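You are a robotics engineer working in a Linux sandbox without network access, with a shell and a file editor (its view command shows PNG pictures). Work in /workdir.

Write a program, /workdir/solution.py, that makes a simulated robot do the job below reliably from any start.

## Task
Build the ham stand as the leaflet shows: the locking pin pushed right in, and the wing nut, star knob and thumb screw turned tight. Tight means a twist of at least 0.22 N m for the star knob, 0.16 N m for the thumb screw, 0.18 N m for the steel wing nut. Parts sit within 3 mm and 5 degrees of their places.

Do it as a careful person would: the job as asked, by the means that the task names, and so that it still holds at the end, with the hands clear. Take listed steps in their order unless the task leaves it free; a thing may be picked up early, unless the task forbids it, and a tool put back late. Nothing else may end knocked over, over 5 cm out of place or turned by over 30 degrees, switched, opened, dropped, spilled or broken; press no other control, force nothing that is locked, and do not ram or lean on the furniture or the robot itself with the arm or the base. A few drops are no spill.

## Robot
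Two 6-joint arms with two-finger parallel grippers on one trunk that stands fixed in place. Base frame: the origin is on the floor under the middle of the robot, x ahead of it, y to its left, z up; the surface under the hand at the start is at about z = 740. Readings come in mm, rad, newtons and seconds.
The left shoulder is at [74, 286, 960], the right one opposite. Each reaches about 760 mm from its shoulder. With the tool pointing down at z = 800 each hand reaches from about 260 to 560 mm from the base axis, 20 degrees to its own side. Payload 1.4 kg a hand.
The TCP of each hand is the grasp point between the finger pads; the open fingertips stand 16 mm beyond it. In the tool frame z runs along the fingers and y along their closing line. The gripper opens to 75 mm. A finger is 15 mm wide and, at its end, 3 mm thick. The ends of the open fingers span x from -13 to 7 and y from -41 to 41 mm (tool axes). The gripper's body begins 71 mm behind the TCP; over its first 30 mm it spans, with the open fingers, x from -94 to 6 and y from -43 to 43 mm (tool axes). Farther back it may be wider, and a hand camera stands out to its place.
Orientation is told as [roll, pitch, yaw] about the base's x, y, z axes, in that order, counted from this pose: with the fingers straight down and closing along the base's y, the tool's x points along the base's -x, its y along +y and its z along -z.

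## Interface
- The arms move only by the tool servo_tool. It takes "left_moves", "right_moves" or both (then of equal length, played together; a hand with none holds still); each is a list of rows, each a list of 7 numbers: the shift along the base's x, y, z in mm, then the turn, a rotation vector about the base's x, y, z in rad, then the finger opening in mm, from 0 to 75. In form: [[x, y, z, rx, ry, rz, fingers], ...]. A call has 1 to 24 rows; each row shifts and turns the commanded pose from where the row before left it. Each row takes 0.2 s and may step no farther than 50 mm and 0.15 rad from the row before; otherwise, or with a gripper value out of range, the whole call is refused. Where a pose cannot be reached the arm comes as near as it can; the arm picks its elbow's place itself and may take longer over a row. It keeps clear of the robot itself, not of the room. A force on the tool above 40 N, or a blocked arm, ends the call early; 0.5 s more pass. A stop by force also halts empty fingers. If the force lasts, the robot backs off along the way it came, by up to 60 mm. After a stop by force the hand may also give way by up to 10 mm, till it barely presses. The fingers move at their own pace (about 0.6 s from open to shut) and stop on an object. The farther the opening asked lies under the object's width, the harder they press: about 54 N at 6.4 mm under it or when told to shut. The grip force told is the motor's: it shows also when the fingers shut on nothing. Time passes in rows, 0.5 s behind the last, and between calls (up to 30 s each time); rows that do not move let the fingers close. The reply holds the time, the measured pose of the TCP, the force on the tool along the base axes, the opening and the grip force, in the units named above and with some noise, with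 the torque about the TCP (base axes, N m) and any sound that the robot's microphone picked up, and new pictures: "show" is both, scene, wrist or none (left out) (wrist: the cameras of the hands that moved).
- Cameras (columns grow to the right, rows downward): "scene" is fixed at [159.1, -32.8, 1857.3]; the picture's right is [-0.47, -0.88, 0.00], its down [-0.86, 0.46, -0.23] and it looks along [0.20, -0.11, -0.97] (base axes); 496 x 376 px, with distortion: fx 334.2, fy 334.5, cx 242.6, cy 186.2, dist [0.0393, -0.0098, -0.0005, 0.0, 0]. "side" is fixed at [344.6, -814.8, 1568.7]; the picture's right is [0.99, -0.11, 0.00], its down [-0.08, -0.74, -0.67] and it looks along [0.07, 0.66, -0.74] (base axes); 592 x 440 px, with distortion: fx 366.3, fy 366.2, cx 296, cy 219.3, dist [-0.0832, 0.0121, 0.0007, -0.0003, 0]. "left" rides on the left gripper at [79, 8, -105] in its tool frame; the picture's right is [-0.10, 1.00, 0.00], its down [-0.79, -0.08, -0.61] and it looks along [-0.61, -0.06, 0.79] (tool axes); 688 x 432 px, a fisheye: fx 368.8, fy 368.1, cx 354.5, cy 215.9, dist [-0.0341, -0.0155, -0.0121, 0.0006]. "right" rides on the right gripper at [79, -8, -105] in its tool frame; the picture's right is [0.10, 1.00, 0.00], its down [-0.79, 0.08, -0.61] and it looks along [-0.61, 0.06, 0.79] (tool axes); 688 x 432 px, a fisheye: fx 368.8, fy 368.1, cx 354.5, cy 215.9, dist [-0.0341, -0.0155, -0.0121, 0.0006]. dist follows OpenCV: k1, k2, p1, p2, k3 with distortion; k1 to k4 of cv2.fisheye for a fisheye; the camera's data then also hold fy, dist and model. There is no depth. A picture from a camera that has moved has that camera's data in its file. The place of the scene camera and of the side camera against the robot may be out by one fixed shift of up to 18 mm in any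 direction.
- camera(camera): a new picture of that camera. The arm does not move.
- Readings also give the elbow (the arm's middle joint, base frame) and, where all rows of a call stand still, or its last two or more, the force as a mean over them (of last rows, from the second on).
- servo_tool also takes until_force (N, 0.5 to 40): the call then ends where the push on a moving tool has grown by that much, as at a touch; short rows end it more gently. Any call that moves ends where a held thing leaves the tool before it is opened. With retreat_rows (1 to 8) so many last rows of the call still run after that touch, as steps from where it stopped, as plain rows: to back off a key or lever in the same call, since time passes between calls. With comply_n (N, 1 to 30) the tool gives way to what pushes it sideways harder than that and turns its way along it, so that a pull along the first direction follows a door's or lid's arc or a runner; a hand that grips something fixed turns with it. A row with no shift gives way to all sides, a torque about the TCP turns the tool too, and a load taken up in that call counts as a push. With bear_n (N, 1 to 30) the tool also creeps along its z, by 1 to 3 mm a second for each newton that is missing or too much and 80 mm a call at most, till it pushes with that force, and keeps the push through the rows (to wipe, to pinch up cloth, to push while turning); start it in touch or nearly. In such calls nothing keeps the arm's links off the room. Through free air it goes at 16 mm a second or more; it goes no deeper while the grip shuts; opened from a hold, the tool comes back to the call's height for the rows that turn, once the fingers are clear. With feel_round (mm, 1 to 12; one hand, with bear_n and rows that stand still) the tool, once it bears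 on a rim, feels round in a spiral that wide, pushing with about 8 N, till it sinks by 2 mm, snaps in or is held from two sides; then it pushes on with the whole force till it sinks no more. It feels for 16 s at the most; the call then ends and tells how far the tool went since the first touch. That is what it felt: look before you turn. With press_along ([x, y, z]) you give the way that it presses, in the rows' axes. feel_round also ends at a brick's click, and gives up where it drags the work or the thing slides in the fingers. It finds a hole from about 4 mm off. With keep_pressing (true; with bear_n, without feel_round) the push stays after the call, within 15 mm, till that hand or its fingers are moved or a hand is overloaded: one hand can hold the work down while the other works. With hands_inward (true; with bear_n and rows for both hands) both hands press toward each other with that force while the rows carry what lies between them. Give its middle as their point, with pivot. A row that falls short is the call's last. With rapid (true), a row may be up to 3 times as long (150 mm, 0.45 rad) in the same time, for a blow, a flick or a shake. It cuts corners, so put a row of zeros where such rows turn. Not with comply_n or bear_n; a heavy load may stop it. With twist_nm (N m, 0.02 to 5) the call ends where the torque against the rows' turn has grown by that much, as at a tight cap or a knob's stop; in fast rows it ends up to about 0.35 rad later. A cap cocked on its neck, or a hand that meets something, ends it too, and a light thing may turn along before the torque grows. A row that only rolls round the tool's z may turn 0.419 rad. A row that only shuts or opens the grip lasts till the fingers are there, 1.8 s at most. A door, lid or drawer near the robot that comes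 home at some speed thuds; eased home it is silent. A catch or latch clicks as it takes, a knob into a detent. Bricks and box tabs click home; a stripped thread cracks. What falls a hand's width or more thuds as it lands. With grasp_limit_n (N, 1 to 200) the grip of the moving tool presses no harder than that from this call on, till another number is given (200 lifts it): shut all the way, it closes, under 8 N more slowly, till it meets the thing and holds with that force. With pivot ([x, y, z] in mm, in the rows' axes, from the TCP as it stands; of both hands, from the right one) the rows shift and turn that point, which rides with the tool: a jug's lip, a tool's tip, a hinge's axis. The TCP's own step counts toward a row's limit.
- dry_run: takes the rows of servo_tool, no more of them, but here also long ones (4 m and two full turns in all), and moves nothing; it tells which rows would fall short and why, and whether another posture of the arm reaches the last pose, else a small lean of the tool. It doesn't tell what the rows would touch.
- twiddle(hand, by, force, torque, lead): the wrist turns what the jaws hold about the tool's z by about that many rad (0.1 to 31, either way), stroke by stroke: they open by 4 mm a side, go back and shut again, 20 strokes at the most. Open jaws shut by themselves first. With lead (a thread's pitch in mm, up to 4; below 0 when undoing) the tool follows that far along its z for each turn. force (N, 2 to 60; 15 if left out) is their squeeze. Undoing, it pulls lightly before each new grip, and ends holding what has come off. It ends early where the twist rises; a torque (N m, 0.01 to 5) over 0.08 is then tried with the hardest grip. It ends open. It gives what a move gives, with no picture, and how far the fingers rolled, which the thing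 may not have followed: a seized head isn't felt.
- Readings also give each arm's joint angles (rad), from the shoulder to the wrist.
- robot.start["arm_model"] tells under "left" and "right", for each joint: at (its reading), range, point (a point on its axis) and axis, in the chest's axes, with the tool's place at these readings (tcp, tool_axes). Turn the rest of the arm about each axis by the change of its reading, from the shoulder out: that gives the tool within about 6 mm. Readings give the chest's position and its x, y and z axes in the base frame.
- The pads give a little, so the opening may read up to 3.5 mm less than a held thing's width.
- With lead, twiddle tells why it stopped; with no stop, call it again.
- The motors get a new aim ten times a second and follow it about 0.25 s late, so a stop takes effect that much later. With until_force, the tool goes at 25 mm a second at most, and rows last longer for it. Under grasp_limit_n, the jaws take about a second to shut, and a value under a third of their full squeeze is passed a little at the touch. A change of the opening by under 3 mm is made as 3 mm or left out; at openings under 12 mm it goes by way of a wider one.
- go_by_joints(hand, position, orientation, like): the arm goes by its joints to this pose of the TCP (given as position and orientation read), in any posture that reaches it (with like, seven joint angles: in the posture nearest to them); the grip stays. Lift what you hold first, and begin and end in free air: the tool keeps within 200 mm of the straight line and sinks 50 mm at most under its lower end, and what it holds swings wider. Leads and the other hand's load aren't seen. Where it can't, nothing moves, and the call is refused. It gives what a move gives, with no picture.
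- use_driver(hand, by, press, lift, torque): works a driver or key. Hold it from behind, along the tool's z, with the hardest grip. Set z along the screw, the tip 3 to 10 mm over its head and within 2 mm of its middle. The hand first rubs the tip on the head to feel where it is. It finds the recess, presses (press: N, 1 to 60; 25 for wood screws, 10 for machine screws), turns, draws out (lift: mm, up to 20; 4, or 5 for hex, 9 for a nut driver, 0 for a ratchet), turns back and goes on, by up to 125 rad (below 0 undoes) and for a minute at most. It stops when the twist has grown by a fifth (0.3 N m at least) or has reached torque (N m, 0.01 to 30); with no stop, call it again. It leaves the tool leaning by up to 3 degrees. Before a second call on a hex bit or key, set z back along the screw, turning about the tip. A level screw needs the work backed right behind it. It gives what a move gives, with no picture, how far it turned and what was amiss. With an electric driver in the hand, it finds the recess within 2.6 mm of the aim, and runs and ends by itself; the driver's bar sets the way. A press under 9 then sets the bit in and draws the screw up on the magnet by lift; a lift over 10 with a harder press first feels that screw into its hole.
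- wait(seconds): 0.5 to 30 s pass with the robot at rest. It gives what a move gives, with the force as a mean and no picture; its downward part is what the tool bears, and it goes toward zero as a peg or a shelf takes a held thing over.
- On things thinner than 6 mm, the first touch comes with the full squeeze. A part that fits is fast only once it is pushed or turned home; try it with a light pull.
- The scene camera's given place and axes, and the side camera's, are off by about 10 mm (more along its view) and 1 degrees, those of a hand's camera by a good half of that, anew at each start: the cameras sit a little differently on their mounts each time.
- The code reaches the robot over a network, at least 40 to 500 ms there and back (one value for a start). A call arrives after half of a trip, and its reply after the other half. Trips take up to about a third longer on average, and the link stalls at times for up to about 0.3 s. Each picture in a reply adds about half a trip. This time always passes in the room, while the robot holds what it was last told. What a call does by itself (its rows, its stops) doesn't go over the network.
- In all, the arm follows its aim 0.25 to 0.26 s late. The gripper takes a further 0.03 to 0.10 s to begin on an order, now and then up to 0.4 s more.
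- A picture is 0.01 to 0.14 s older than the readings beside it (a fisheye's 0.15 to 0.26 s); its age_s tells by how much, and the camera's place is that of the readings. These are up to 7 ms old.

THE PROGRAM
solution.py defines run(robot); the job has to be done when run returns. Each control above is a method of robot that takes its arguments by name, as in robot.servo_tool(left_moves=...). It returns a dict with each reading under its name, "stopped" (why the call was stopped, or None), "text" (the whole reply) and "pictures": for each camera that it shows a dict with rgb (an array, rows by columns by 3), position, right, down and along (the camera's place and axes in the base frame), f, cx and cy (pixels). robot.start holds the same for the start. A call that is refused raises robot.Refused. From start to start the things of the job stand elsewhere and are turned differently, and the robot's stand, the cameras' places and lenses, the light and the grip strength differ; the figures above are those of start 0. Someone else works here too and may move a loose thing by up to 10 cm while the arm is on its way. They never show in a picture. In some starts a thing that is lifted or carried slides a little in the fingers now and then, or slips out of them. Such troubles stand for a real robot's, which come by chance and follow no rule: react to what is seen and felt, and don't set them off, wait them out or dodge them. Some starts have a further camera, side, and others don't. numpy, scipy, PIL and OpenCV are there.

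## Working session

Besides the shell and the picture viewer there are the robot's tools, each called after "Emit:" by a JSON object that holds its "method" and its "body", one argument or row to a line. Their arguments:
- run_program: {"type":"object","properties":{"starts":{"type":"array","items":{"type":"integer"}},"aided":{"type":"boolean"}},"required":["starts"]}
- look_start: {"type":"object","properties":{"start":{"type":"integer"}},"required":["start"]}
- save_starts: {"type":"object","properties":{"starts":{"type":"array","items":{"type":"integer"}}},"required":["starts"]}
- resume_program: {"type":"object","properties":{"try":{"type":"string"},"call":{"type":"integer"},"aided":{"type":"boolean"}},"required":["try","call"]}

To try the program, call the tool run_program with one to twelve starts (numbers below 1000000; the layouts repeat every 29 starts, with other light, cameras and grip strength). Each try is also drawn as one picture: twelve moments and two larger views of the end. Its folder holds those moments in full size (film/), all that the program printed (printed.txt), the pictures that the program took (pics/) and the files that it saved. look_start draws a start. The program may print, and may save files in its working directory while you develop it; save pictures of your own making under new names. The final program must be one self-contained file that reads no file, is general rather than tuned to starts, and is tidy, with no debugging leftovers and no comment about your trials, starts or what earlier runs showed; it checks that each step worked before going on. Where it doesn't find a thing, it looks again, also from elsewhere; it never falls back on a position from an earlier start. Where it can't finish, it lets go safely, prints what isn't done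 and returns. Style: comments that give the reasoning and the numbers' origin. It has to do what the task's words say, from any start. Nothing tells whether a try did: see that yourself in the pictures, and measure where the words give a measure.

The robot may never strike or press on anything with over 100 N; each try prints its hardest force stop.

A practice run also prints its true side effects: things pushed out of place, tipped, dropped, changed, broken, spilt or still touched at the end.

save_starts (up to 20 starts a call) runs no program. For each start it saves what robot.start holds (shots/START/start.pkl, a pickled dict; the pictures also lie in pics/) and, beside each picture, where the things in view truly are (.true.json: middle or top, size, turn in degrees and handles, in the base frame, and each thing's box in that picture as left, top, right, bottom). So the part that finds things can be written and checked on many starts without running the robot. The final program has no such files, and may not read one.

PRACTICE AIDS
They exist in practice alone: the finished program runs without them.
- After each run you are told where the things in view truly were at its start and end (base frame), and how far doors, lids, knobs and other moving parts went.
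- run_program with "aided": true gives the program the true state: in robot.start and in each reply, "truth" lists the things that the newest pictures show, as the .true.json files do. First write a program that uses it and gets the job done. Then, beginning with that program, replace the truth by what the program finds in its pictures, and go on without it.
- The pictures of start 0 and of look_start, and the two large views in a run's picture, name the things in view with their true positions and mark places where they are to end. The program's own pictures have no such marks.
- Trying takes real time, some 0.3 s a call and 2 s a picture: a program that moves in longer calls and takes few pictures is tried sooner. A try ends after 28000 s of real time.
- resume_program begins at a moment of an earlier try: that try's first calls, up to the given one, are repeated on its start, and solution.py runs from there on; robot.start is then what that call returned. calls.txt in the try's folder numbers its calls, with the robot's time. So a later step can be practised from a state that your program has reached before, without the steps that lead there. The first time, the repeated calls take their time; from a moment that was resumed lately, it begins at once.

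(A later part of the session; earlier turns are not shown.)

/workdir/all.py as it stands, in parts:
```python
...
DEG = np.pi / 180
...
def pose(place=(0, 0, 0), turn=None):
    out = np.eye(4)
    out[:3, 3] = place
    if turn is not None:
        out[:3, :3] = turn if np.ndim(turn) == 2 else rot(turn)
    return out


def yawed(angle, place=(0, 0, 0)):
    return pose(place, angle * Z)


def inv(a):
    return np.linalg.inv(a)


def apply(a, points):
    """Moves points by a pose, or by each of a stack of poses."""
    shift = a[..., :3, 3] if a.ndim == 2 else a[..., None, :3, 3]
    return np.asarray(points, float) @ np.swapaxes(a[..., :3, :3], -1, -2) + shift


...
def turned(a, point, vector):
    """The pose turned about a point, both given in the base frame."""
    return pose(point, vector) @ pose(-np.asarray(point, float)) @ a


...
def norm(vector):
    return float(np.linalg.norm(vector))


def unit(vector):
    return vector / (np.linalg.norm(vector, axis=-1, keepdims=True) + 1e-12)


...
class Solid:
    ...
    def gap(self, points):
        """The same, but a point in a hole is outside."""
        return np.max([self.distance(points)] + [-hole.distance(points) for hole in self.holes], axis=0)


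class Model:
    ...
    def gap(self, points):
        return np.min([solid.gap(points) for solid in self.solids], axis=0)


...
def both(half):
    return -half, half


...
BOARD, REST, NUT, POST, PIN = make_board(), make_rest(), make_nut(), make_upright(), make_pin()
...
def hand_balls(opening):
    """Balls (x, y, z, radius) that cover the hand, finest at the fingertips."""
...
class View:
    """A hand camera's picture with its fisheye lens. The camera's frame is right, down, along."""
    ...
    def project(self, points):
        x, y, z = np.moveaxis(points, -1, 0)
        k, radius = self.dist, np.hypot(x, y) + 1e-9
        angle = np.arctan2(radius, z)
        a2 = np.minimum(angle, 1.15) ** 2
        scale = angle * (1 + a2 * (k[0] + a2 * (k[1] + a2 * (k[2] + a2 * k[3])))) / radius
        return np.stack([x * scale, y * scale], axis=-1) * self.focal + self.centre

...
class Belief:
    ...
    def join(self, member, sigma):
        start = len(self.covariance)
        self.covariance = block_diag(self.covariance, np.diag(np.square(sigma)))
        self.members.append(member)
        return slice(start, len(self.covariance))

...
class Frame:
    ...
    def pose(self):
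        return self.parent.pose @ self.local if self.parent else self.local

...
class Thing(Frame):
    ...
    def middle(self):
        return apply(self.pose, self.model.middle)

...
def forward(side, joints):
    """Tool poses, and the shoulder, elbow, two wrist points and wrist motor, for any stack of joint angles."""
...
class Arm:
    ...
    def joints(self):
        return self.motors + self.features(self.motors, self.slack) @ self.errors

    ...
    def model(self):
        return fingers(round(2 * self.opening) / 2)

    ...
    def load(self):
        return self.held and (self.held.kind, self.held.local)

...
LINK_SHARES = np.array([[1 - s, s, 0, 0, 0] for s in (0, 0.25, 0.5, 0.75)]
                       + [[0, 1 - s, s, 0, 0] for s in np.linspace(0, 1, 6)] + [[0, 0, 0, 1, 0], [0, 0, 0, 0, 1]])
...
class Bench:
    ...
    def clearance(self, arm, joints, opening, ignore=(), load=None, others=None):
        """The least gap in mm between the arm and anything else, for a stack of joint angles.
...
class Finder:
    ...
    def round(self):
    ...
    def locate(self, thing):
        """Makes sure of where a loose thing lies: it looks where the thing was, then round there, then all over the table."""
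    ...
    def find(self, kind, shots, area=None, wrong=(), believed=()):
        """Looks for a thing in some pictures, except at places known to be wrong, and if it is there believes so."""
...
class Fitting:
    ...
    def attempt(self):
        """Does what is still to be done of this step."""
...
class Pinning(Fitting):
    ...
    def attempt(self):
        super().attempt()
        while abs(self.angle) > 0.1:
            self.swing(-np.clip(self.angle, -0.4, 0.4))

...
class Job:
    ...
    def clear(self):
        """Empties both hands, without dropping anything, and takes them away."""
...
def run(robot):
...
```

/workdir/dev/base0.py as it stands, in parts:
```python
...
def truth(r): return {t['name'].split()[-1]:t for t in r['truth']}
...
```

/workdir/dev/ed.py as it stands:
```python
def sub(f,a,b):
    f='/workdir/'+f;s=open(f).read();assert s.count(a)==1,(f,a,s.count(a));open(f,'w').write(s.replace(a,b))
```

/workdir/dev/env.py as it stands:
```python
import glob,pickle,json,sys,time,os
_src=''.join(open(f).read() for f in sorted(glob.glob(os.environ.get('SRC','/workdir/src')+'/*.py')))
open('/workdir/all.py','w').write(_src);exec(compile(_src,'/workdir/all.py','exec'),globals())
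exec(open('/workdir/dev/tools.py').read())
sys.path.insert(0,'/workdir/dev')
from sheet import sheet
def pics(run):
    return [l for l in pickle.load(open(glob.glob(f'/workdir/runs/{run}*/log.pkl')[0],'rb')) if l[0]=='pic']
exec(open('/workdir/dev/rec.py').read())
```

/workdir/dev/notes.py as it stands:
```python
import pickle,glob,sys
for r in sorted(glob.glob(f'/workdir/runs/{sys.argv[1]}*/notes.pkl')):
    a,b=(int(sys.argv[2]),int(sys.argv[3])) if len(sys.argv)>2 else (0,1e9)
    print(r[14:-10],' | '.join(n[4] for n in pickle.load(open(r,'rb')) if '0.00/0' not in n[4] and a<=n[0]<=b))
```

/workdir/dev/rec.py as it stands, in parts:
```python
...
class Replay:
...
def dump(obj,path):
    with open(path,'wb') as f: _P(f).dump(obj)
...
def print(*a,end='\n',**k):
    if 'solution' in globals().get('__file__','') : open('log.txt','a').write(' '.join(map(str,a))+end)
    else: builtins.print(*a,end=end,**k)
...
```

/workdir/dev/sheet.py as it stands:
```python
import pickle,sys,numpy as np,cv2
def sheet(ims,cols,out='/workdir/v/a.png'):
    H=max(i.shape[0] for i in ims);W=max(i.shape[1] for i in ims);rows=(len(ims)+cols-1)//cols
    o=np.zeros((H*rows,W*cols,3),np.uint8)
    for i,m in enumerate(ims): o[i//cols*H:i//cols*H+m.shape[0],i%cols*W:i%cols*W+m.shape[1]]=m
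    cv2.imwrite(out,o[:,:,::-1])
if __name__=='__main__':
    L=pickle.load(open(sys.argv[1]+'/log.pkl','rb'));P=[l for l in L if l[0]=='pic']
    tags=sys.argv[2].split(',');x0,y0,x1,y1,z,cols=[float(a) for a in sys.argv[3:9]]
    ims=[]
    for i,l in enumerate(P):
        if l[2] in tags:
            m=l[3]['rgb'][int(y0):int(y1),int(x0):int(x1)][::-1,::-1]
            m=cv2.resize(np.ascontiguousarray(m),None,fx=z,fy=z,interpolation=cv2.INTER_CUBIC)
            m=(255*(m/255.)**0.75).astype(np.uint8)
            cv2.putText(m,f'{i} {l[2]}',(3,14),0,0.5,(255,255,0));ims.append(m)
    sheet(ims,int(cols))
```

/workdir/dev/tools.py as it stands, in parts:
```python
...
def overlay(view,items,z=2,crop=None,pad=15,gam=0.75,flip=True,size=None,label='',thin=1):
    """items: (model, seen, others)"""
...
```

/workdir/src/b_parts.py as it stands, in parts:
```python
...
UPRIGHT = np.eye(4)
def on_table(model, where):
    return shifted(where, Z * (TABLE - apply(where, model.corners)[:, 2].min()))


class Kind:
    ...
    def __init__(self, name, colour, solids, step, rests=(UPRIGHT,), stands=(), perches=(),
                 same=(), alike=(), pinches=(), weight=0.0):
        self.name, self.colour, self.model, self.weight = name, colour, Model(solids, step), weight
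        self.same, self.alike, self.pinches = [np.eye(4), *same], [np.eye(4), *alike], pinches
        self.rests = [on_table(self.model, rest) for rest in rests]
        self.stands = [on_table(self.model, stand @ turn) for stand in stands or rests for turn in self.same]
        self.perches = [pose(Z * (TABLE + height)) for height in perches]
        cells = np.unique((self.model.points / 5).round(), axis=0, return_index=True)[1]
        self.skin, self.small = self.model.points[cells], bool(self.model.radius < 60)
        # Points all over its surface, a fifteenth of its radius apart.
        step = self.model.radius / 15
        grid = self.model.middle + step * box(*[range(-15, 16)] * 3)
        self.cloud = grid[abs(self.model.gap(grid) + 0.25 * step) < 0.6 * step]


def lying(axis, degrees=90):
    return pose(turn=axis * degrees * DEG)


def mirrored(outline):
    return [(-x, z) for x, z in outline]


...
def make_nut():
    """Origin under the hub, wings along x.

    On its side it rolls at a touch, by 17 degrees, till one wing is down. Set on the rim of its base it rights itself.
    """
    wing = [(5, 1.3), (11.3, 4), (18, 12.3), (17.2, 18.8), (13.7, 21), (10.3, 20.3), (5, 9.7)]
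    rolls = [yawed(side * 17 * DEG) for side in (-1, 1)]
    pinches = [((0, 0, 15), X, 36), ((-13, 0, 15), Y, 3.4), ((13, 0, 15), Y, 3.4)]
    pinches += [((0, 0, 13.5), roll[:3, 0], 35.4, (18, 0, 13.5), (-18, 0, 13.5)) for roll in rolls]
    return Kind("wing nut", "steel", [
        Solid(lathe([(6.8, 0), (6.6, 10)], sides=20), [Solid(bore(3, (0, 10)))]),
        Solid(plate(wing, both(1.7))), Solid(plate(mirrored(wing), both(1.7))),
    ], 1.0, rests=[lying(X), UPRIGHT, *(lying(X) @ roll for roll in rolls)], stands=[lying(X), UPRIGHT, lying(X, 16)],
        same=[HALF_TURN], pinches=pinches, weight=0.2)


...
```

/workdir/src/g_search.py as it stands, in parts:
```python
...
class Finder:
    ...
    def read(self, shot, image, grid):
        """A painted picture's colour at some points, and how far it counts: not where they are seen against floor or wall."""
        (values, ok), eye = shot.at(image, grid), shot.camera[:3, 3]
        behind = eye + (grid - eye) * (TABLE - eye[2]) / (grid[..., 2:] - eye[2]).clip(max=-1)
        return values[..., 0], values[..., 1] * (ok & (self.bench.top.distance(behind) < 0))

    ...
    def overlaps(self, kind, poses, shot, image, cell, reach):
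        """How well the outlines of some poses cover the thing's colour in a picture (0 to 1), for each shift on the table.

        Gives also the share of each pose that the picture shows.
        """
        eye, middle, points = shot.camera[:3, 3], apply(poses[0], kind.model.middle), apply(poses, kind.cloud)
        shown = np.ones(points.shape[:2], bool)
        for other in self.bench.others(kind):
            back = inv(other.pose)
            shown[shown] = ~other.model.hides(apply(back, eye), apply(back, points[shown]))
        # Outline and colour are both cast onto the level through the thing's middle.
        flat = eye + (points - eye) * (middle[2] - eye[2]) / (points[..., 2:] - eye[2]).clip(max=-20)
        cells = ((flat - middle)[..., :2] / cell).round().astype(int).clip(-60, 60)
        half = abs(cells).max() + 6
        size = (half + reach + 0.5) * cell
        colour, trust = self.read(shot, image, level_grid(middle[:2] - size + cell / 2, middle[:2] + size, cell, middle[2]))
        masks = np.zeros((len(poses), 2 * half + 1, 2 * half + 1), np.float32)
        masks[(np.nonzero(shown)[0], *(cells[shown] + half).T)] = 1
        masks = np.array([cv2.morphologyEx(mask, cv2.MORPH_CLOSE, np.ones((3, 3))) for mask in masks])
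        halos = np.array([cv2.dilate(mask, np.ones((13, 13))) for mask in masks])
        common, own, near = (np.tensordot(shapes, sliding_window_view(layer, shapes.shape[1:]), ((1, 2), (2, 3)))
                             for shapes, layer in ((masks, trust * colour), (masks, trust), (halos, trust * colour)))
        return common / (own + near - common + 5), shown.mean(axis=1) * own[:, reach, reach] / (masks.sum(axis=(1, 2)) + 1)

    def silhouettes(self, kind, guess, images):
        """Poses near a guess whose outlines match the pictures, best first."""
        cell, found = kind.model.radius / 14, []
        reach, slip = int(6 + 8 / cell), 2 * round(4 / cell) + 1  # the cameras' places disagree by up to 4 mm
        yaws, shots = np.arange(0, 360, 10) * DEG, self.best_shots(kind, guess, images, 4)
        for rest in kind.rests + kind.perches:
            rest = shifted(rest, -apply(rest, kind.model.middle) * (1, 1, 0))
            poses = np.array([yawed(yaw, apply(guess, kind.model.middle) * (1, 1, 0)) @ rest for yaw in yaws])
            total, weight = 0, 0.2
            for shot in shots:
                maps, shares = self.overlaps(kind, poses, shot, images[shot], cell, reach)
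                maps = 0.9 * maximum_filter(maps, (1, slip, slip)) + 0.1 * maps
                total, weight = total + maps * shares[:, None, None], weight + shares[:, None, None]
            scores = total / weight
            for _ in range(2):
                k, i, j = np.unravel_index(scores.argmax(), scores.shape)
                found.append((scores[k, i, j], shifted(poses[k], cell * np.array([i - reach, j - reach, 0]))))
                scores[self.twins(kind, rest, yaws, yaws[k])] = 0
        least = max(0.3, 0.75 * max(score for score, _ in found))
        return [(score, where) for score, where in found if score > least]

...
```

```bash
cd /workdir && export OMP_NUM_THREADS=1 && cat > dev/y5.py <<'EOF'
# y5.py RUN a b : readings per call
from env import *
log=pickle.load(open(f'/workdir/runs/{sys.argv[1]}/rec.pkl','rb'))
for i in range(int(sys.argv[2]),int(sys.argv[3])+1):
    n,kw,r=log[i];h='left' if 'left_moves' in kw or kw.get('hand')=='left' else 'right' if 'right_moves' in kw or 'hand' in kw else h
    rows=np.array(kw.get(h+'_moves',np.zeros((0,7))))
    print(i,n[:5],h[0],len(rows),rows[:,:3].sum(0).round(1),'pos',np.round(r[h+'_position']),'F',np.round(r[h+'_ft_force']),'op',r[h+'_opening'],'q',np.delete(r[h+'_joint angles'],2).round(2) if len(sys.argv)>4 else '','PIC'*bool(r['pictures']),(r['stopped'] or '')[:30])
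EOF
python dev/y5.py 067_start43 136 147 q; python dev/y5.py 067_start41 163 172 q; python dev/notes.py 067_start43 136 146;  python dev/notes.py 067_start41 160 172
```

```text
136 servo l 3 [-2.3  1.5 -1.9] pos [340.  74. 761.] F [-1.  0.  1.] op 51.5 q [ 0.76  0.44  2.41 -0.29  1.85  0.44]  
137 servo l 2 [ 2.9 -3.1  6.4] pos [340.  74. 761.] F [ 1. -1.  0.] op 51.5 q [ 0.75  0.44  2.41 -0.29  1.85  0.44] PIC 
138 servo l 5 [ 13.3  -0.6 -16.4] pos [345.  75. 750.] F [-8.  4. 11.] op 51.5 q [ 0.74  0.49  2.37 -0.27  1.84  0.42]  
139 servo l 3 [ 2.8 -1.9 -0.8] pos [345.  75. 750.] F [-8.  6. 16.] op 51.2 q [ 0.74  0.49  2.37 -0.27  1.85  0.42]  
140 servo l 3 [ 1.8 -0.1 -1.1] pos [345.  75. 750.] F [-10.   7.  18.] op 51.2 q [ 0.75  0.49  2.37 -0.27  1.85  0.42]  
141 servo l 3 [ 0.4 -0.6 -1.4] pos [345.  75. 750.] F [-10.   8.  20.] op 51.2 q [ 0.75  0.49  2.37 -0.27  1.85  0.43]  
142 servo l 3 [ 0.8 -0.9 -1. ] pos [345.  75. 750.] F [-12.   9.  24.] op 51.0 q [ 0.75  0.49  2.37 -0.27  1.86  0.43]  
143 servo l 3 [-1.4 -2.9 -1.7] pos [345.  75. 750.] F [-14.  10.  26.] op 51.0 q [ 0.75  0.49  2.37 -0.28  1.86  0.43]  
144 servo l 3 [ 2.1  0.7 -0.6] pos [345.  74. 750.] F [-14.  11.  28.] op 51.0 q [ 0.76  0.49  2.37 -0.28  1.88  0.43]  
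145 servo l 3 [ 1.9  0.7 -1.2] pos [345.  74. 750.] F [-16.  10.  32.] op 51.0 q [ 0.76  0.49  2.37 -0.28  1.88  0.43]  
146 servo l 2 [0. 0. 0.] pos [351.  64. 750.] F [ 1. -0. -2.] op 0.0 q [ 0.77  0.52  2.37 -0.36  1.89  0.45]  stopped in row 1 (left hand): 
147 wait l 0 [0. 0. 0.] pos [350.  64. 750.] F [ 1. -0. -1.] op 0.0 q [ 0.77  0.51  2.37 -0.35  1.88  0.45]  
163 servo r 4 [-1.8  0.1 -2.8] pos [291.   3. 779.] F [-2. -8. 16.] op 50.1 q [0.56 0.8  1.83 0.6  0.93 1.4 ]  
164 servo r 4 [-1.7  0.  -2.6] pos [291.   3. 778.] F [-4. -9. 18.] op 50.1 q [0.56 0.8  1.83 0.6  0.93 1.4 ]  
165 servo r 4 [-1.5  0.  -2.4] pos [291.   3. 778.] F [-4. -9. 19.] op 50.1 q [0.56 0.8  1.83 0.6  0.93 1.4 ]  
166 servo r 4 [-1.5 -0.  -2.3] pos [291.   3. 778.] F [-4. -8. 20.] op 49.8 q [0.56 0.8  1.83 0.61 0.93 1.4 ]  
167 servo r 4 [-1.4  0.1 -2.4] pos [291.   4. 779.] F [ -2. -11.  22.] op 49.8 q [0.56 0.81 1.82 0.62 0.93 1.4 ]  
168 servo r 2 [ 3.9 -2.1 12.3] pos [291.   3. 780.] F [-1. -6. 17.] op 50.1 q [0.56 0.81 1.82 0.62 0.93 1.4 ] PIC 
169 servo r 6 [-18.7   7.5 -27.8] pos [289.   4. 775.] F [ -4. -15.  32.] op 49.5 q [0.56 0.82 1.82 0.61 0.93 1.41]  
170 servo r 5 [-4.4  2.4 -2.7] pos [289.   5. 775.] F [ -3. -18.  34.] op 49.5 q [0.57 0.82 1.82 0.61 0.93 1.42]  
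171 servo r 5 [-4.2  1.4 -2.9] pos [292.   4. 780.] F [-1. -2.  6.] op 50.4 q [0.56 0.8  1.82 0.62 0.93 1.42]  stopped in row 5 (right hand):
172 wait r 0 [0. 0. 0.] pos [293.   4. 781.] F [-0. -2.  5.] op 50.4 q [0.56 0.8  1.82 0.62 0.93 1.42]  
067_start43 l137:oard 0.55/326/2 d0.7/0.2 | l137: nut 0.49/87/1 d0.7/0.4 | l137: nut 0.49/88/0 d1.1/0.6
067_start41 r168:oard 0.51/283/10 d2.5/0.4 | r168: nut 0.52/86/16 d1.6/0.2 | r168: nut 0.53/85/0 d1.7/0.6
```

```bash
cd /workdir && export OMP_NUM_THREADS=1 && python dev/notes.py 067_start43 205 230 | cut -c1-1200
```

```text
067_start43 l208:oard 0.60/359/8 d3.0/0.2 | l222:oard 0.69/63/3 d3.6/0.3 | l224:oard 0.61/22/4 d3.9/0.4
```

```bash
cd /workdir && export OMP_NUM_THREADS=1 && python dev/y5.py 067_start41 155 163 q; python dev/show.py 067_start41 full 160 168
```

```text
155 servo r 24 [32.2 -0.3 40.9] pos [304. -27. 841.] F [-3. -2.  1.] op 0.0 q [0.61 0.83 1.35 1.35 1.31 1.42]  
156 servo r 6 [-30.3  -5.  -55.8] pos [276. -31. 785.] F [-3. -2.  1.] op 0.0 q [0.67 1.01 1.32 1.42 1.37 1.7 ]  
157 servo r 2 [4.  2.7 7. ] pos [276. -31. 786.] F [ 0.  1. -1.] op 0.0 q [0.67 1.01 1.32 1.42 1.37 1.7 ] PIC 
158 servo r 18 [15.  18.2 -5.1] pos [298. -10. 789.] F [ 0. -0.  1.] op 50.7 q [0.52 0.77 1.83 0.66 0.94 1.38]  
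159 servo r 2 [5.5 3.9 9.4] pos [298.  -9. 790.] F [ 1.  0. -1.] op 50.7 q [0.52 0.77 1.83 0.66 0.94 1.38] PIC 
160 servo r 6 [-16.5  14.1 -26.1] pos [292.   2. 779.] F [-1. -4.  8.] op 50.4 q [0.56 0.8  1.83 0.6  0.93 1.4 ]  
161 servo r 4 [-3.6 -1.5 -7.2] pos [291.   3. 779.] F [-1. -6. 12.] op 50.4 q [0.56 0.8  1.83 0.6  0.93 1.4 ]  
162 servo r 4 [-2.   0.3 -3.5] pos [291.   3. 779.] F [-3. -7. 15.] op 50.1 q [0.56 0.8  1.83 0.6  0.93 1.4 ]  
163 servo r 4 [-1.8  0.1 -2.8] pos [291.   3. 779.] F [-2. -8. 16.] op 50.1 q [0.56 0.8  1.83 0.6  0.93 1.4 ]  
```

View /workdir/v/a.png

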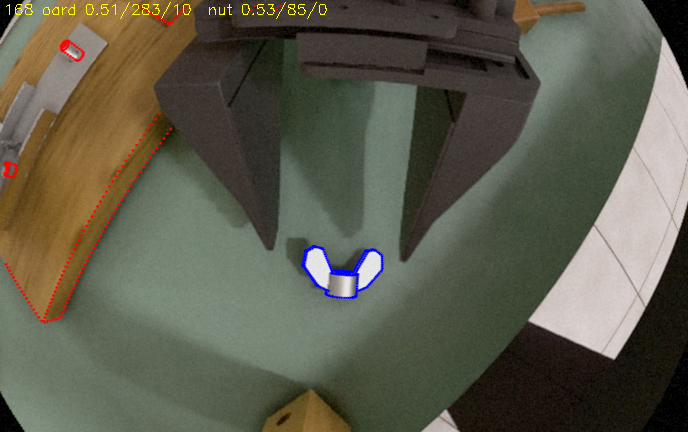

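```bash
cd /workdir && export OMP_NUM_THREADS=1 && cp -r src old/src_067 && cat > dev/y6.py <<'EOF'
from env import *
import env
def upto(run,tag,stop,f=None):
    R=Replay(run);J=load(f'/workdir/runs/{run}/ck_{tag}.pkl',R);R.log=R.all[:J.ckcall+1];R.all=R.all[:stop+1]
    step=list(J.steps.values())[J.done]
    try: (f or (lambda J,s:s.attempt()))(J,step)
    except EndOfLog: pass
    return J
if __name__=='__main__':
  J=upto(sys.argv[1],sys.argv[2],int(sys.argv[3]));B=J.bench;a=getattr(B,sys.argv[4])
  print(a.pose.round(2),a.joints,a.errors[:6]);print('gap',B.clearance(a,a.joints[None],a.opening))
  b=hand_balls(round(a.opening));P=apply(a.pose,b[:,:3]);k=(P[:,2]-b[:,3]).argmin();print('lowest',b[k],P[k])
  for t in B.things.values():
    g=t.model.gap(apply(inv(t.pose),P))-b[:,3];print(t.kind.name,t.middle.round(),g.min().round(1),b[g.argmin()].round())
  th,arm,g=J.hands.planner.tried[-1];print('goal',(th.pose@g.tool).round(2),g.depth)
  print((LINK_SHARES@forward(a.side,a.joints)[1]).round())
EOF
python dev/y6.py 067_start41 begin1 168 right
```

```text
confirm wing nut 2 2 [30.7]
leg wing nut 4.8 right w 35.4 skew 0.0 spot
log ends/differs at 169 servo_tool
[[ -0.49   0.78  -0.38 293.75]
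 [  0.66   0.62   0.43   0.16]
 [  0.57  -0.03  -0.82 775.57]
 [  0.     0.     0.     1.  ]] [0.561 0.803 1.819 0.629 0.971 1.439] [ 0.005 -0.01  -0.001  0.009  0.025  0.034]
gap [-2.129]
lowest [-3.4  27.35 16.    0.  ] [310.844  21.78  759.565]
spiked rest [463.  79. 789.] 54.0 [-78.  28. -80.  20.]
board [473. -35. 774.] -2.1 [-87.  42. -57.  10.]
wing nut [277.  15. 747.] 14.0 [-3. 25. 16.  0.]
upright [235.  81. 832.] 35.9 [  86.   -8. -113.   21.]
locking pin [ 289. -183.  751.] 33.2 [-87. -42. -57.  10.]
wooden arm [ 513. -467.  750.] 221.7 [ -44.    0. -145.   37.]
star knob [ 369. -284.  752.] 84.3 [ -44.    0. -145.   37.]
hoof ring [476. 357. 819.] 285.7 [  86.    8. -113.   21.]
thumb screw [551. 220. 748.] 251.4 [  0.  42. -57.  10.]
leaflet [732.  -2. 878.] 222.6 [-78.  28. -80.  20.]
holder [475. 361. 762.] 206.5 [  86.    8. -113.   21.]
goal [[ -0.5    0.78  -0.38 282.27]
 [  0.64   0.62   0.45   8.66]
 [  0.58  -0.02  -0.81 754.7 ]
 [  0.     0.     0.     1.  ]] 9
[[  77. -289.  960.]
 [ 117. -264. 1006.]
 [ 157. -239. 1052.]
 [ 198. -214. 1097.]
 [ 238. -188. 1143.]
 [ 267. -170. 1107.]
 [ 297. -151. 1070.]
 [ 326. -133. 1034.]
 [ 356. -114.  997.]
 [ 385.  -96.  960.]
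 [ 378. -100.  887.]
 [ 439.  -62.  879.]]
```

```bash
cd /workdir && export OMP_NUM_THREADS=1 && cat > dev/y7.py <<'EOF'
from y6 import *
import env
out=[]
def f(J,s):
    F=J.finder;find=F.find
    def find2(kind,shots,*a,**k):
        r=find(kind,shots,*a,**k)
        if kind is NUT:
            print(len(J.bench.left.robot.log),'find',r,[(round(sc,2),round(ev,2),apply(w,NUT.model.middle).round().tolist(),w[2,:3].round(1).tolist()) for _,sc,ev,w in F.log][:8])
            if len(J.bench.left.robot.log)>205 and len(out)<6:
                t=J.bench.things[NUT]
                for sh in shots[:3]:
                    seen=inv(sh.camera)@t.pose;c=sh.view.project(apply(seen,NUT.model.middle)).astype(int)
                    out.append(overlay(sh.view,[(NUT.model,seen,[])],crop=(max(c[0]-110,0),max(c[1]-80,0),c[0]+110,c[1]+80),size=(440,320),thin=3))
        return r
    F.find=find2
    J.clear();F.locate(J.bench.things[BOARD]);s.attempt()
J=upto('067_start43','trouble1',230,f)
sheet(out,3)
EOF
python dev/y7.py | cut -c1-500
```

```text
confirm board 2 2 [339.8   4.6]
179 find True [(np.float64(0.6), -0.04, [387.0, 51.0, 747.0], [0.0, 1.0, 0.0]), (np.float64(0.7), 0.09, [386.0, 51.0, 747.0], [-0.3, 1.0, 0.0])]
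confirm wing nut 2 2 [16.6]
leg wing nut 4.9 left w 35.4 skew 0.0 spot
211 find False [(np.float64(0.33), 0.09, [471.0, 324.0, 750.0], [0.0, 0.0, 1.0]), (np.float64(0.32), 0.1, [471.0, 324.0, 750.0], [0.0, 0.0, 1.0]), (np.float64(0.3), 0.09, [471.0, 324.0, 750.0], [0.0, 0.0, 1.0]), (np.float64(0.32), 0.09, [471.0, 324.0, 750.0], [0.0, 0.0, 1.0])]
223 find True [(np.float64(0.43), 0.09, [472.0, 325.0, 750.0], [0.0, 0.0, 1.0]), (np.float64(0.43), 0.09, [472.0, 325.0, 750.0], [0.0, 0.0, 1.0]), (np.float64(0.32), -0.19, [291.0, 360.0, 747.0], [0.0, 1.0, 0.0]), (np.float64(0.3), -0.26, [290.0, 340.0, 747.0], [0.0, 1.0, 0.0]), (np.float64(0.33), -0.26, [298.0, 367.0, 750.0], [0.0, 0.0, 1.0]), (np.float64(0.32), -0.27, [293.0, 358.0, 750.0], [0.0, 0.0, 1.0]), (np.float64(0.32), -0.16, [290.0, 358.0, 747.0], [-0.3, 1.0, 0.0]), (np.float64(0.3), 
228 find False [(np.float64(0.32), 0.07, [471.0, 325.0, 750.0], [0.0, 0.0, 1.0]), (np.float64(0.32), 0.07, [471.0, 325.0, 750.0], [0.0, 0.0, 1.0]), (np.float64(0.32), 0.07, [471.0, 325.0, 750.0], [0.0, 0.0, 1.0]), (np.float64(0.32), 0.07, [471.0, 325.0, 750.0], [0.0, 0.0, 1.0])]
228 find False [(np.float64(0.32), -0.19, [291.0, 360.0, 747.0], [0.0, 1.0, 0.0]), (np.float64(0.3), -0.26, [290.0, 340.0, 747.0], [0.0, 1.0, 0.0]), (np.float64(0.33), -0.26, [298.0, 367.0, 750.0], [0.0, 0.0, 1.0]), (np.float64(0.32), -0.27, [293.0, 358.0, 750.0], [0.0, 0.0, 1.0]), (np.float64(0.32), -0.16, [290.0, 358.0, 747.0], [-0.3, 1.0, 0.0]), (np.float64(0.3), -0.27, [291.0, 340.0, 747.0], [0.3, 1.0, 0.0]), (np.float64(0.34), -0.24, [292.0, 390.0, 747.0], [0.0, 1.0, 0.0]), (np.float64(0.34
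log ends/differs at 231 servo_tool
```

View /workdir/v/a.png

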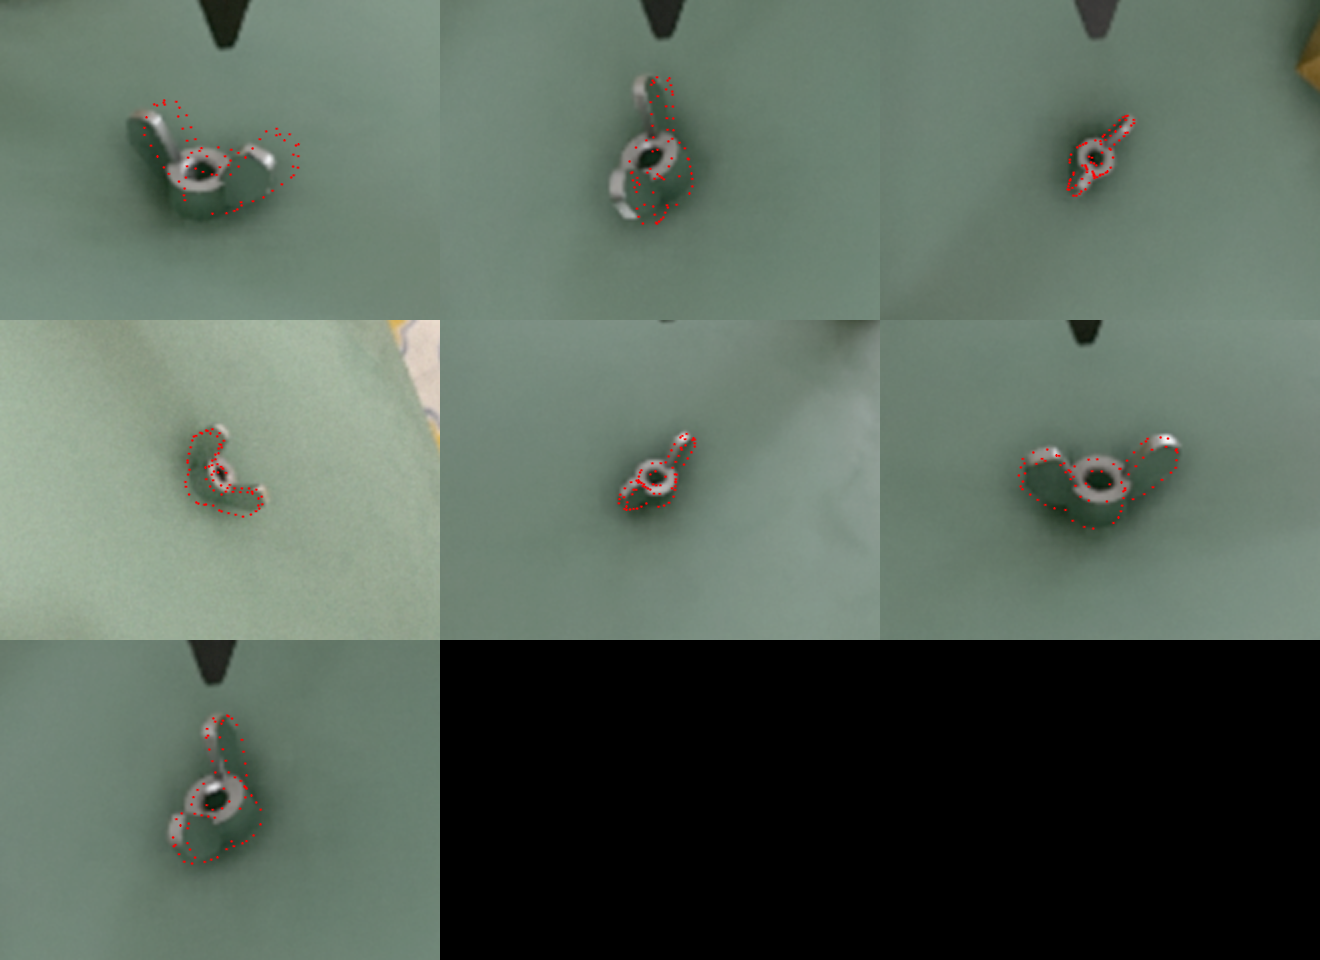

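```bash
cd /workdir && grep -l "load_shots" dev/*.py; cat $(grep -l "survey(" dev/*.py | xargs grep -l load_shots | head -1) | cut -c1-260
```

```text
dev/k5.py
dev/p1.py
dev/rec.py
dev/s2.py
dev/w16.py
dev/w8.py
dev/w9.py
```

```bash
cd /workdir && cat dev/s2.py | cut -c1-260; ls -d runs/02[678]_start* | wc -l
```

```text
from env import *
from multiprocessing import Pool
ORDER=(LEAFLET,HOLDER,ARM,POST,PIN,RING,REST,KNOB,NUT,SCREW)
def one(k):
    F,shots,truth=load_shots(f'02[678]_start{k}');B=F.bench;t0=time.process_time();info={}
    cache=f'/workdir/dev/cache/{k}.pkl';old=pickle.load(open(cache,'rb')) if os.path.exists(cache) else {}
    for kind in ORDER:
        if KINDS and kind.name not in KINDS and kind.name in old: B.add(kind).lay(old[kind.name],3,.1)
        elif kind is LEAFLET: F.find_leaflet(shots);info[kind]=[]
        else: F.find(kind,shots);info[kind]=sorted(F.log,key=lambda e:-e[1]-e[2])
    pickle.dump({kk.name:t.pose for kk,t in B.things.items()},open(cache,'wb'))
    P=[(t,truth[TRUE_NAMES.get(t.kind.name,t.kind.name)]) for t in B.things.values() if TRUE_NAMES.get(t.kind.name,t.kind.name) in truth]
    a=np.array([t.middle[0]+1j*t.middle[1] for t,_ in P]);b=np.array([u['centre'][0]+1j*u['centre'][1] for _,u in P]);w=np.array([t.kind is not LEAFLET for t,_ in P])*1.
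    for _ in range(8):
        ca,cb=w@a/w.sum(),w@b/w.sum();r=w@((b-cb)*np.conj(a-ca));r/=abs(r)+1e-9;d=(a-ca)*r+cb-b;w=1/(1+abs(d)**2/4)
    out=[]
    def off(kind,where):
        u=truth[TRUE_NAMES.get(kind.name,kind.name)];m=apply(where,kind.model.middle);return np.hypot(abs(((m[0]+1j*m[1])-ca)*r+cb-complex(*u["centre"][:2])),m[2]-u['centre'][2])
    for kind,log in info.items():
        log=sorted(log,key=lambda e:-e[1]-e[2]);t=B.things.get(kind);u=truth[TRUE_NAMES.get(kind.name,kind.name)]
        dy=t and wrap((heading(t.pose[:3,0])+np.angle(r))/DEG-u['yaw']-30*(kind is KNOB),{KNOB:60,POST:90,NUT:180,SCREW:180,RING:180}.get(kind,360))
        if not t or off(kind,t.pose)>(20 if kind is LEAFLET else 7) or abs(dy)>(35 if kind is NUT else 8):
            out.append(f'{kind.name} dy {dy or 0:.0f} '+' '.join(f'({s:.2f} {e:.2f} {off(kind,wh):.0f})' for _,s,e,wh in log[:4]))
        elif KINDS and log: out.append(f'ok {log[0][1]:.2f} {log[0][2]:.2f}')
    return f'{k} {time.process_time()-t0:.0f}s {np.abs(B.top.planes[:,3]).round()[:4]} '+' | '.join(out)
KINDS=[a for a in sys.argv[1:] if not a.isdigit()]
if __name__=='__main__':
    os.makedirs('cache',exist_ok=True)
    with Pool(2) as p:
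        for s in p.imap(one,[int(a) for a in sys.argv[1:] if a.isdigit()] or range(29)): print(s,flush=True)
29
```

```bash
cd /workdir && export OMP_NUM_THREADS=1 && cat > /tmp/e5.py <<'EOF'
import sys; sys.path.insert(0,'/workdir/dev')
from ed import sub
sub('src/b_parts.py','''        self.cloud = grid[abs(self.model.gap(grid) + 0.25 * step) < 0.6 * step]
''','''        self.cloud = grid[abs(self.model.gap(grid) + 0.25 * step) < 0.6 * step]
        self.normals = unit(np.transpose([self.model.gap(self.cloud + 0.3 * axis) - self.model.gap(self.cloud - 0.3 * axis)
                                          for axis in (X, Y, Z)]))

    def settled(self, where):
        """The rest that it falls to when it is let go at a pose."""
        up = max((where[:3, :3] @ (rest @ turn)[2, :3] for rest in self.rests for turn in self.same), key=lambda up: up[2])
        fall = unit(np.cross(up, Z)) * np.arccos(min(up[2], 1))
        return on_table(self.model, turned(where, apply(where, self.model.middle), fall))
''')
sub('src/b_parts.py','''    On its side it rolls at a touch, by 17 degrees, till one wing is down. Set on the rim of its base it rights itself.
''','''    On its side it rolls at a touch, by 17 degrees, till one wing is down, or it nods onto both. Set on the
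    rim of its base it rights itself.
''')
sub('src/b_parts.py','''rests=[lying(X), UPRIGHT, *(lying(X) @ roll for roll in rolls)], stands=[lying(X), UPRIGHT, lying(X, 16)],
        same=''','''rests=[lying(X), UPRIGHT, lying(X, 114), *(lying(X) @ roll for roll in rolls)],
        stands=[UPRIGHT, lying(X, 16), *(lying(X) @ yawed(side * 9 * DEG) for side in (-1, 1))], same=''')
s=open('/workdir/src/g_search.py').read()
a=s.index('        masks = np.zeros((len(poses), 2 * half + 1');b=s.index('    def silhouettes(')
s=s[:a]+'''        # Steel differs from the table only where it mirrors the room above, and not the table itself.
        rays, normals = unit(points - eye), kind.normals @ np.swapaxes(poses[:, :3, :3], 1, 2)
        facing = (rays * normals).sum(axis=-1)
        bright = (facing < 0) & (rays[..., 2] > 2 * facing * normals[..., 2]) | (kind.colour != "steel")

        def draw(some):
            masks = np.zeros((len(poses), 2 * half + 1, 2 * half + 1), np.float32)
            masks[(np.nonzero(some)[0], *(cells[some] + half).T)] = 1
            return np.array([cv2.morphologyEx(mask, cv2.MORPH_CLOSE, np.ones((3, 3))) for mask in masks])
        masks, halos = draw(shown & bright), np.array([cv2.dilate(mask, np.ones((13, 13))) - mask for mask in draw(shown)])
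        common, own, stray = (np.tensordot(shapes, sliding_window_view(layer, shapes.shape[1:]), ((1, 2), (2, 3)))
                              for shapes, layer in ((masks, trust * colour), (masks, trust), (halos, trust * colour)))
        return common / (own + stray + 5), shown.mean(axis=1) * own[:, reach, reach] / (masks.sum(axis=(1, 2)) + 1)

'''+s[b:]
open('/workdir/src/g_search.py','w').write(s)
EOF
python /tmp/e5.py; cat > dev/y8.py <<'EOF'
# re-run the nut's searches of a recorded run with the present source (the recorded source drives the replay)
import os,sys,pickle
import env
from env import *
old={'__name__':'x'}
def cases(run,tag,stop,clear):
    import subprocess
    subprocess.run([sys.executable,'dev/y9.py',run,tag,str(stop),str(clear)],env={**os.environ,'SRC':'/workdir/old/src_067'},capture_output=True)
if sys.argv[1]=='make':
    for c in (('067_start43','trouble1',230,1),('067_start37','begin1',161,0),('067_start37','trouble0',218,1),('067_start31','begin1',162,0),('067_start41','begin1',160,0),('067_start36','begin1',300,0),('067_start42','begin1',235,0),('067_start30','begin1',190,0),('067_start46','begin1',190,0)): cases(*c)
else:
  for f in sorted(glob.glob('/tmp/case_*.pkl')):
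    F,shots,area,believed,u=load(f,None)
    for s in shots: s.view=View({**s.png,'rgb':cv2.imdecode(s.png['rgb'],-1)})
    t=time.process_time();r=F.find(NUT,shots,area,believed=believed)
    print(f[10:-4],len(shots),f"tilt {u['tilt']} {u['foot_top_z']} {time.process_time()-t:.0f}s",r,' '.join(f'({sc:.2f} {ev:.2f} {w[2,0]:.1f},{w[2,2]:.1f} {norm((apply(w,NUT.model.middle)-u["centre"])[:2]):.0f})' for _,sc,ev,w in sorted(F.log,key=lambda e:-e[1]-e[2])[:5]))
EOF
cat > dev/y9.py <<'EOF'
from y6 import *
def f(J,s):
    F=J.finder;find=F.find;R=J.bench.left.robot
    def find2(kind,shots,area=None,wrong=(),believed=()):
        if kind is NUT and not wrong:
            for sh in shots: sh.png={**sh.view.picture,'rgb':cv2.imencode('.png',sh.view.rgb)[1]}
            F.__dict__.pop('find');dump((F,shots,area,believed,R.truth['steel wing nut']),f'/tmp/case_{sys.argv[1][-2:]}_{len(R.log)}.pkl');F.find=find2
        return find(kind,shots,area,wrong,believed)
    F.find=find2
    if int(sys.argv[4]): J.clear();F.locate(J.bench.things[BOARD])
    s.attempt()
try: upto(sys.argv[1],sys.argv[2],int(sys.argv[3]),f)
except Trouble: pass
EOF
python dev/y8.py make; python dev/y8.py test | cut -c1-220
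```

```text
30_151 2 tilt 90 [740.0, 754.0] 2s True (0.73 0.13 0.0,0.0 12) (0.68 -0.04 0.3,0.0 12) (0.60 -0.06 -0.3,0.0 12) (0.58 -0.08 0.0,-0.4 11)
30_182 2 tilt 0 [740.0, 761.0] 1s True (0.70 0.09 0.0,1.0 24)
31_139 2 tilt 90 [740.0, 754.0] 2s True (0.81 0.22 0.0,0.0 9) (0.69 0.03 -0.3,0.0 10) (0.71 0.01 0.0,-0.4 11) (0.66 0.04 0.3,0.0 9)
31_163 2 tilt 90 [735.0, 759.0] 1s True (0.80 0.13 0.3,0.0 7) (0.62 -0.07 0.0,0.0 9)
36_106 2 tilt 90 [740.0, 754.0] 2s True (0.79 0.05 0.0,0.0 3) (0.69 -0.01 -0.3,0.0 5) (0.73 -0.07 0.0,-0.4 3) (0.62 -0.07 0.3,0.0 2)
36_132 2 tilt 90 [735.0, 759.0] 1s True (0.76 0.15 0.3,0.0 5) (0.65 -0.00 0.0,0.0 4) (0.60 -0.01 0.0,-0.4 6)
36_161 2 tilt 0 [740.0, 761.0] 1s False 
36_174 3 tilt 0 [740.0, 761.0] 2s True (0.61 0.12 0.0,1.0 4)
36_178 2 tilt 0 [740.0, 761.0] 1s True (0.65 0.03 0.0,1.0 3)
36_183 2 tilt 0 [740.0, 761.0] 1s True (0.65 0.06 0.0,1.0 4)
36_218 2 tilt 0 [740.0, 761.0] 1s True (0.62 0.04 0.0,1.0 5)
36_223 2 tilt 0 [740.0, 761.0] 3s False 
36_238 2 tilt 0 [740.0, 761.0] 1s True (0.65 0.00 0.0,1.0 4)
36_243 2 tilt 0 [740.0, 761.0] 1s True (0.69 0.00 0.0,1.0 3)
36_278 2 tilt 0 [740.0, 761.0] 4s True (0.60 0.04 0.0,1.0 4) (0.60 0.04 0.0,1.0 4) (0.58 0.04 0.0,1.0 4)
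36_283 2 tilt 0 [740.0, 761.0] 1s True (0.73 0.08 0.0,1.0 5)
37_143 2 tilt 90 [740.0, 754.0] 2s True (0.78 0.07 0.0,0.0 11) (0.70 -0.04 0.0,-0.4 10) (0.68 -0.04 0.3,0.0 10) (0.61 -0.05 -0.3,0.0 12)
41_158 2 tilt 90 [735.0, 759.0] 3s True (0.73 0.18 0.3,0.0 3) (0.67 0.03 0.0,0.0 5) (0.62 -0.07 0.0,-0.4 3)
42_118 2 tilt 90 [740.0, 754.0] 2s True (0.82 0.14 0.0,0.0 9) (0.66 -0.02 0.3,0.0 6) (0.72 -0.09 0.0,-0.4 8) (0.63 -0.03 -0.3,0.0 11)
42_145 2 tilt 90 [735.0, 759.0] 1s True (0.78 0.16 -0.3,0.0 15) (0.66 -0.03 0.0,0.0 14) (0.64 -0.04 0.0,-0.4 13)
42_178 2 tilt 0 [740.0, 761.0] 1s True (0.63 0.08 0.0,1.0 13)
42_190 3 tilt 0 [740.0, 761.0] 2s True (0.56 0.11 0.0,1.0 14)
42_194 2 tilt 0 [740.0, 761.0] 1s True (0.65 0.04 0.0,1.0 12)
42_201 2 tilt 0 [740.0, 761.0] 1s True (0.63 0.10 0.0,1.0 12)
43_179 2 tilt 90 [735.0, 759.0] 2s True (0.79 0.09 -0.3,0.0 8) (0.66 -0.04 0.0,0.0 9) (0.63 -0.05 0.0,-0.4 9)
43_211 2 tilt 0 [740.0, 761.0] 1s True (0.58 0.09 0.0,1.0 14)
43_223 3 tilt 0 [740.0, 761.0] 2s True (0.66 0.09 0.0,1.0 14)
43_228 2 tilt 0 [740.0, 761.0] 1s True (0.67 0.07 0.0,1.0 13)
46_118 2 tilt 90 [740.0, 754.0] 2s True (0.82 0.14 0.0,0.0 8) (0.66 0.01 -0.3,0.0 9) (0.66 -0.04 0.3,0.0 6) (0.65 -0.10 0.0,-0.4 8)
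46_150 2 tilt 0 [740.0, 761.0] 1s True (0.63 0.03 0.0,1.0 9)
46_162 3 tilt 0 [740.0, 761.0] 2s True (0.58 0.11 0.0,1.0 10)
46_167 2 tilt 0 [740.0, 761.0] 1s True (0.65 0.05 0.0,1.0 11)
46_172 2 tilt 0 [740.0, 761.0] 1s True (0.69 0.07 0.0,1.0 11)
```

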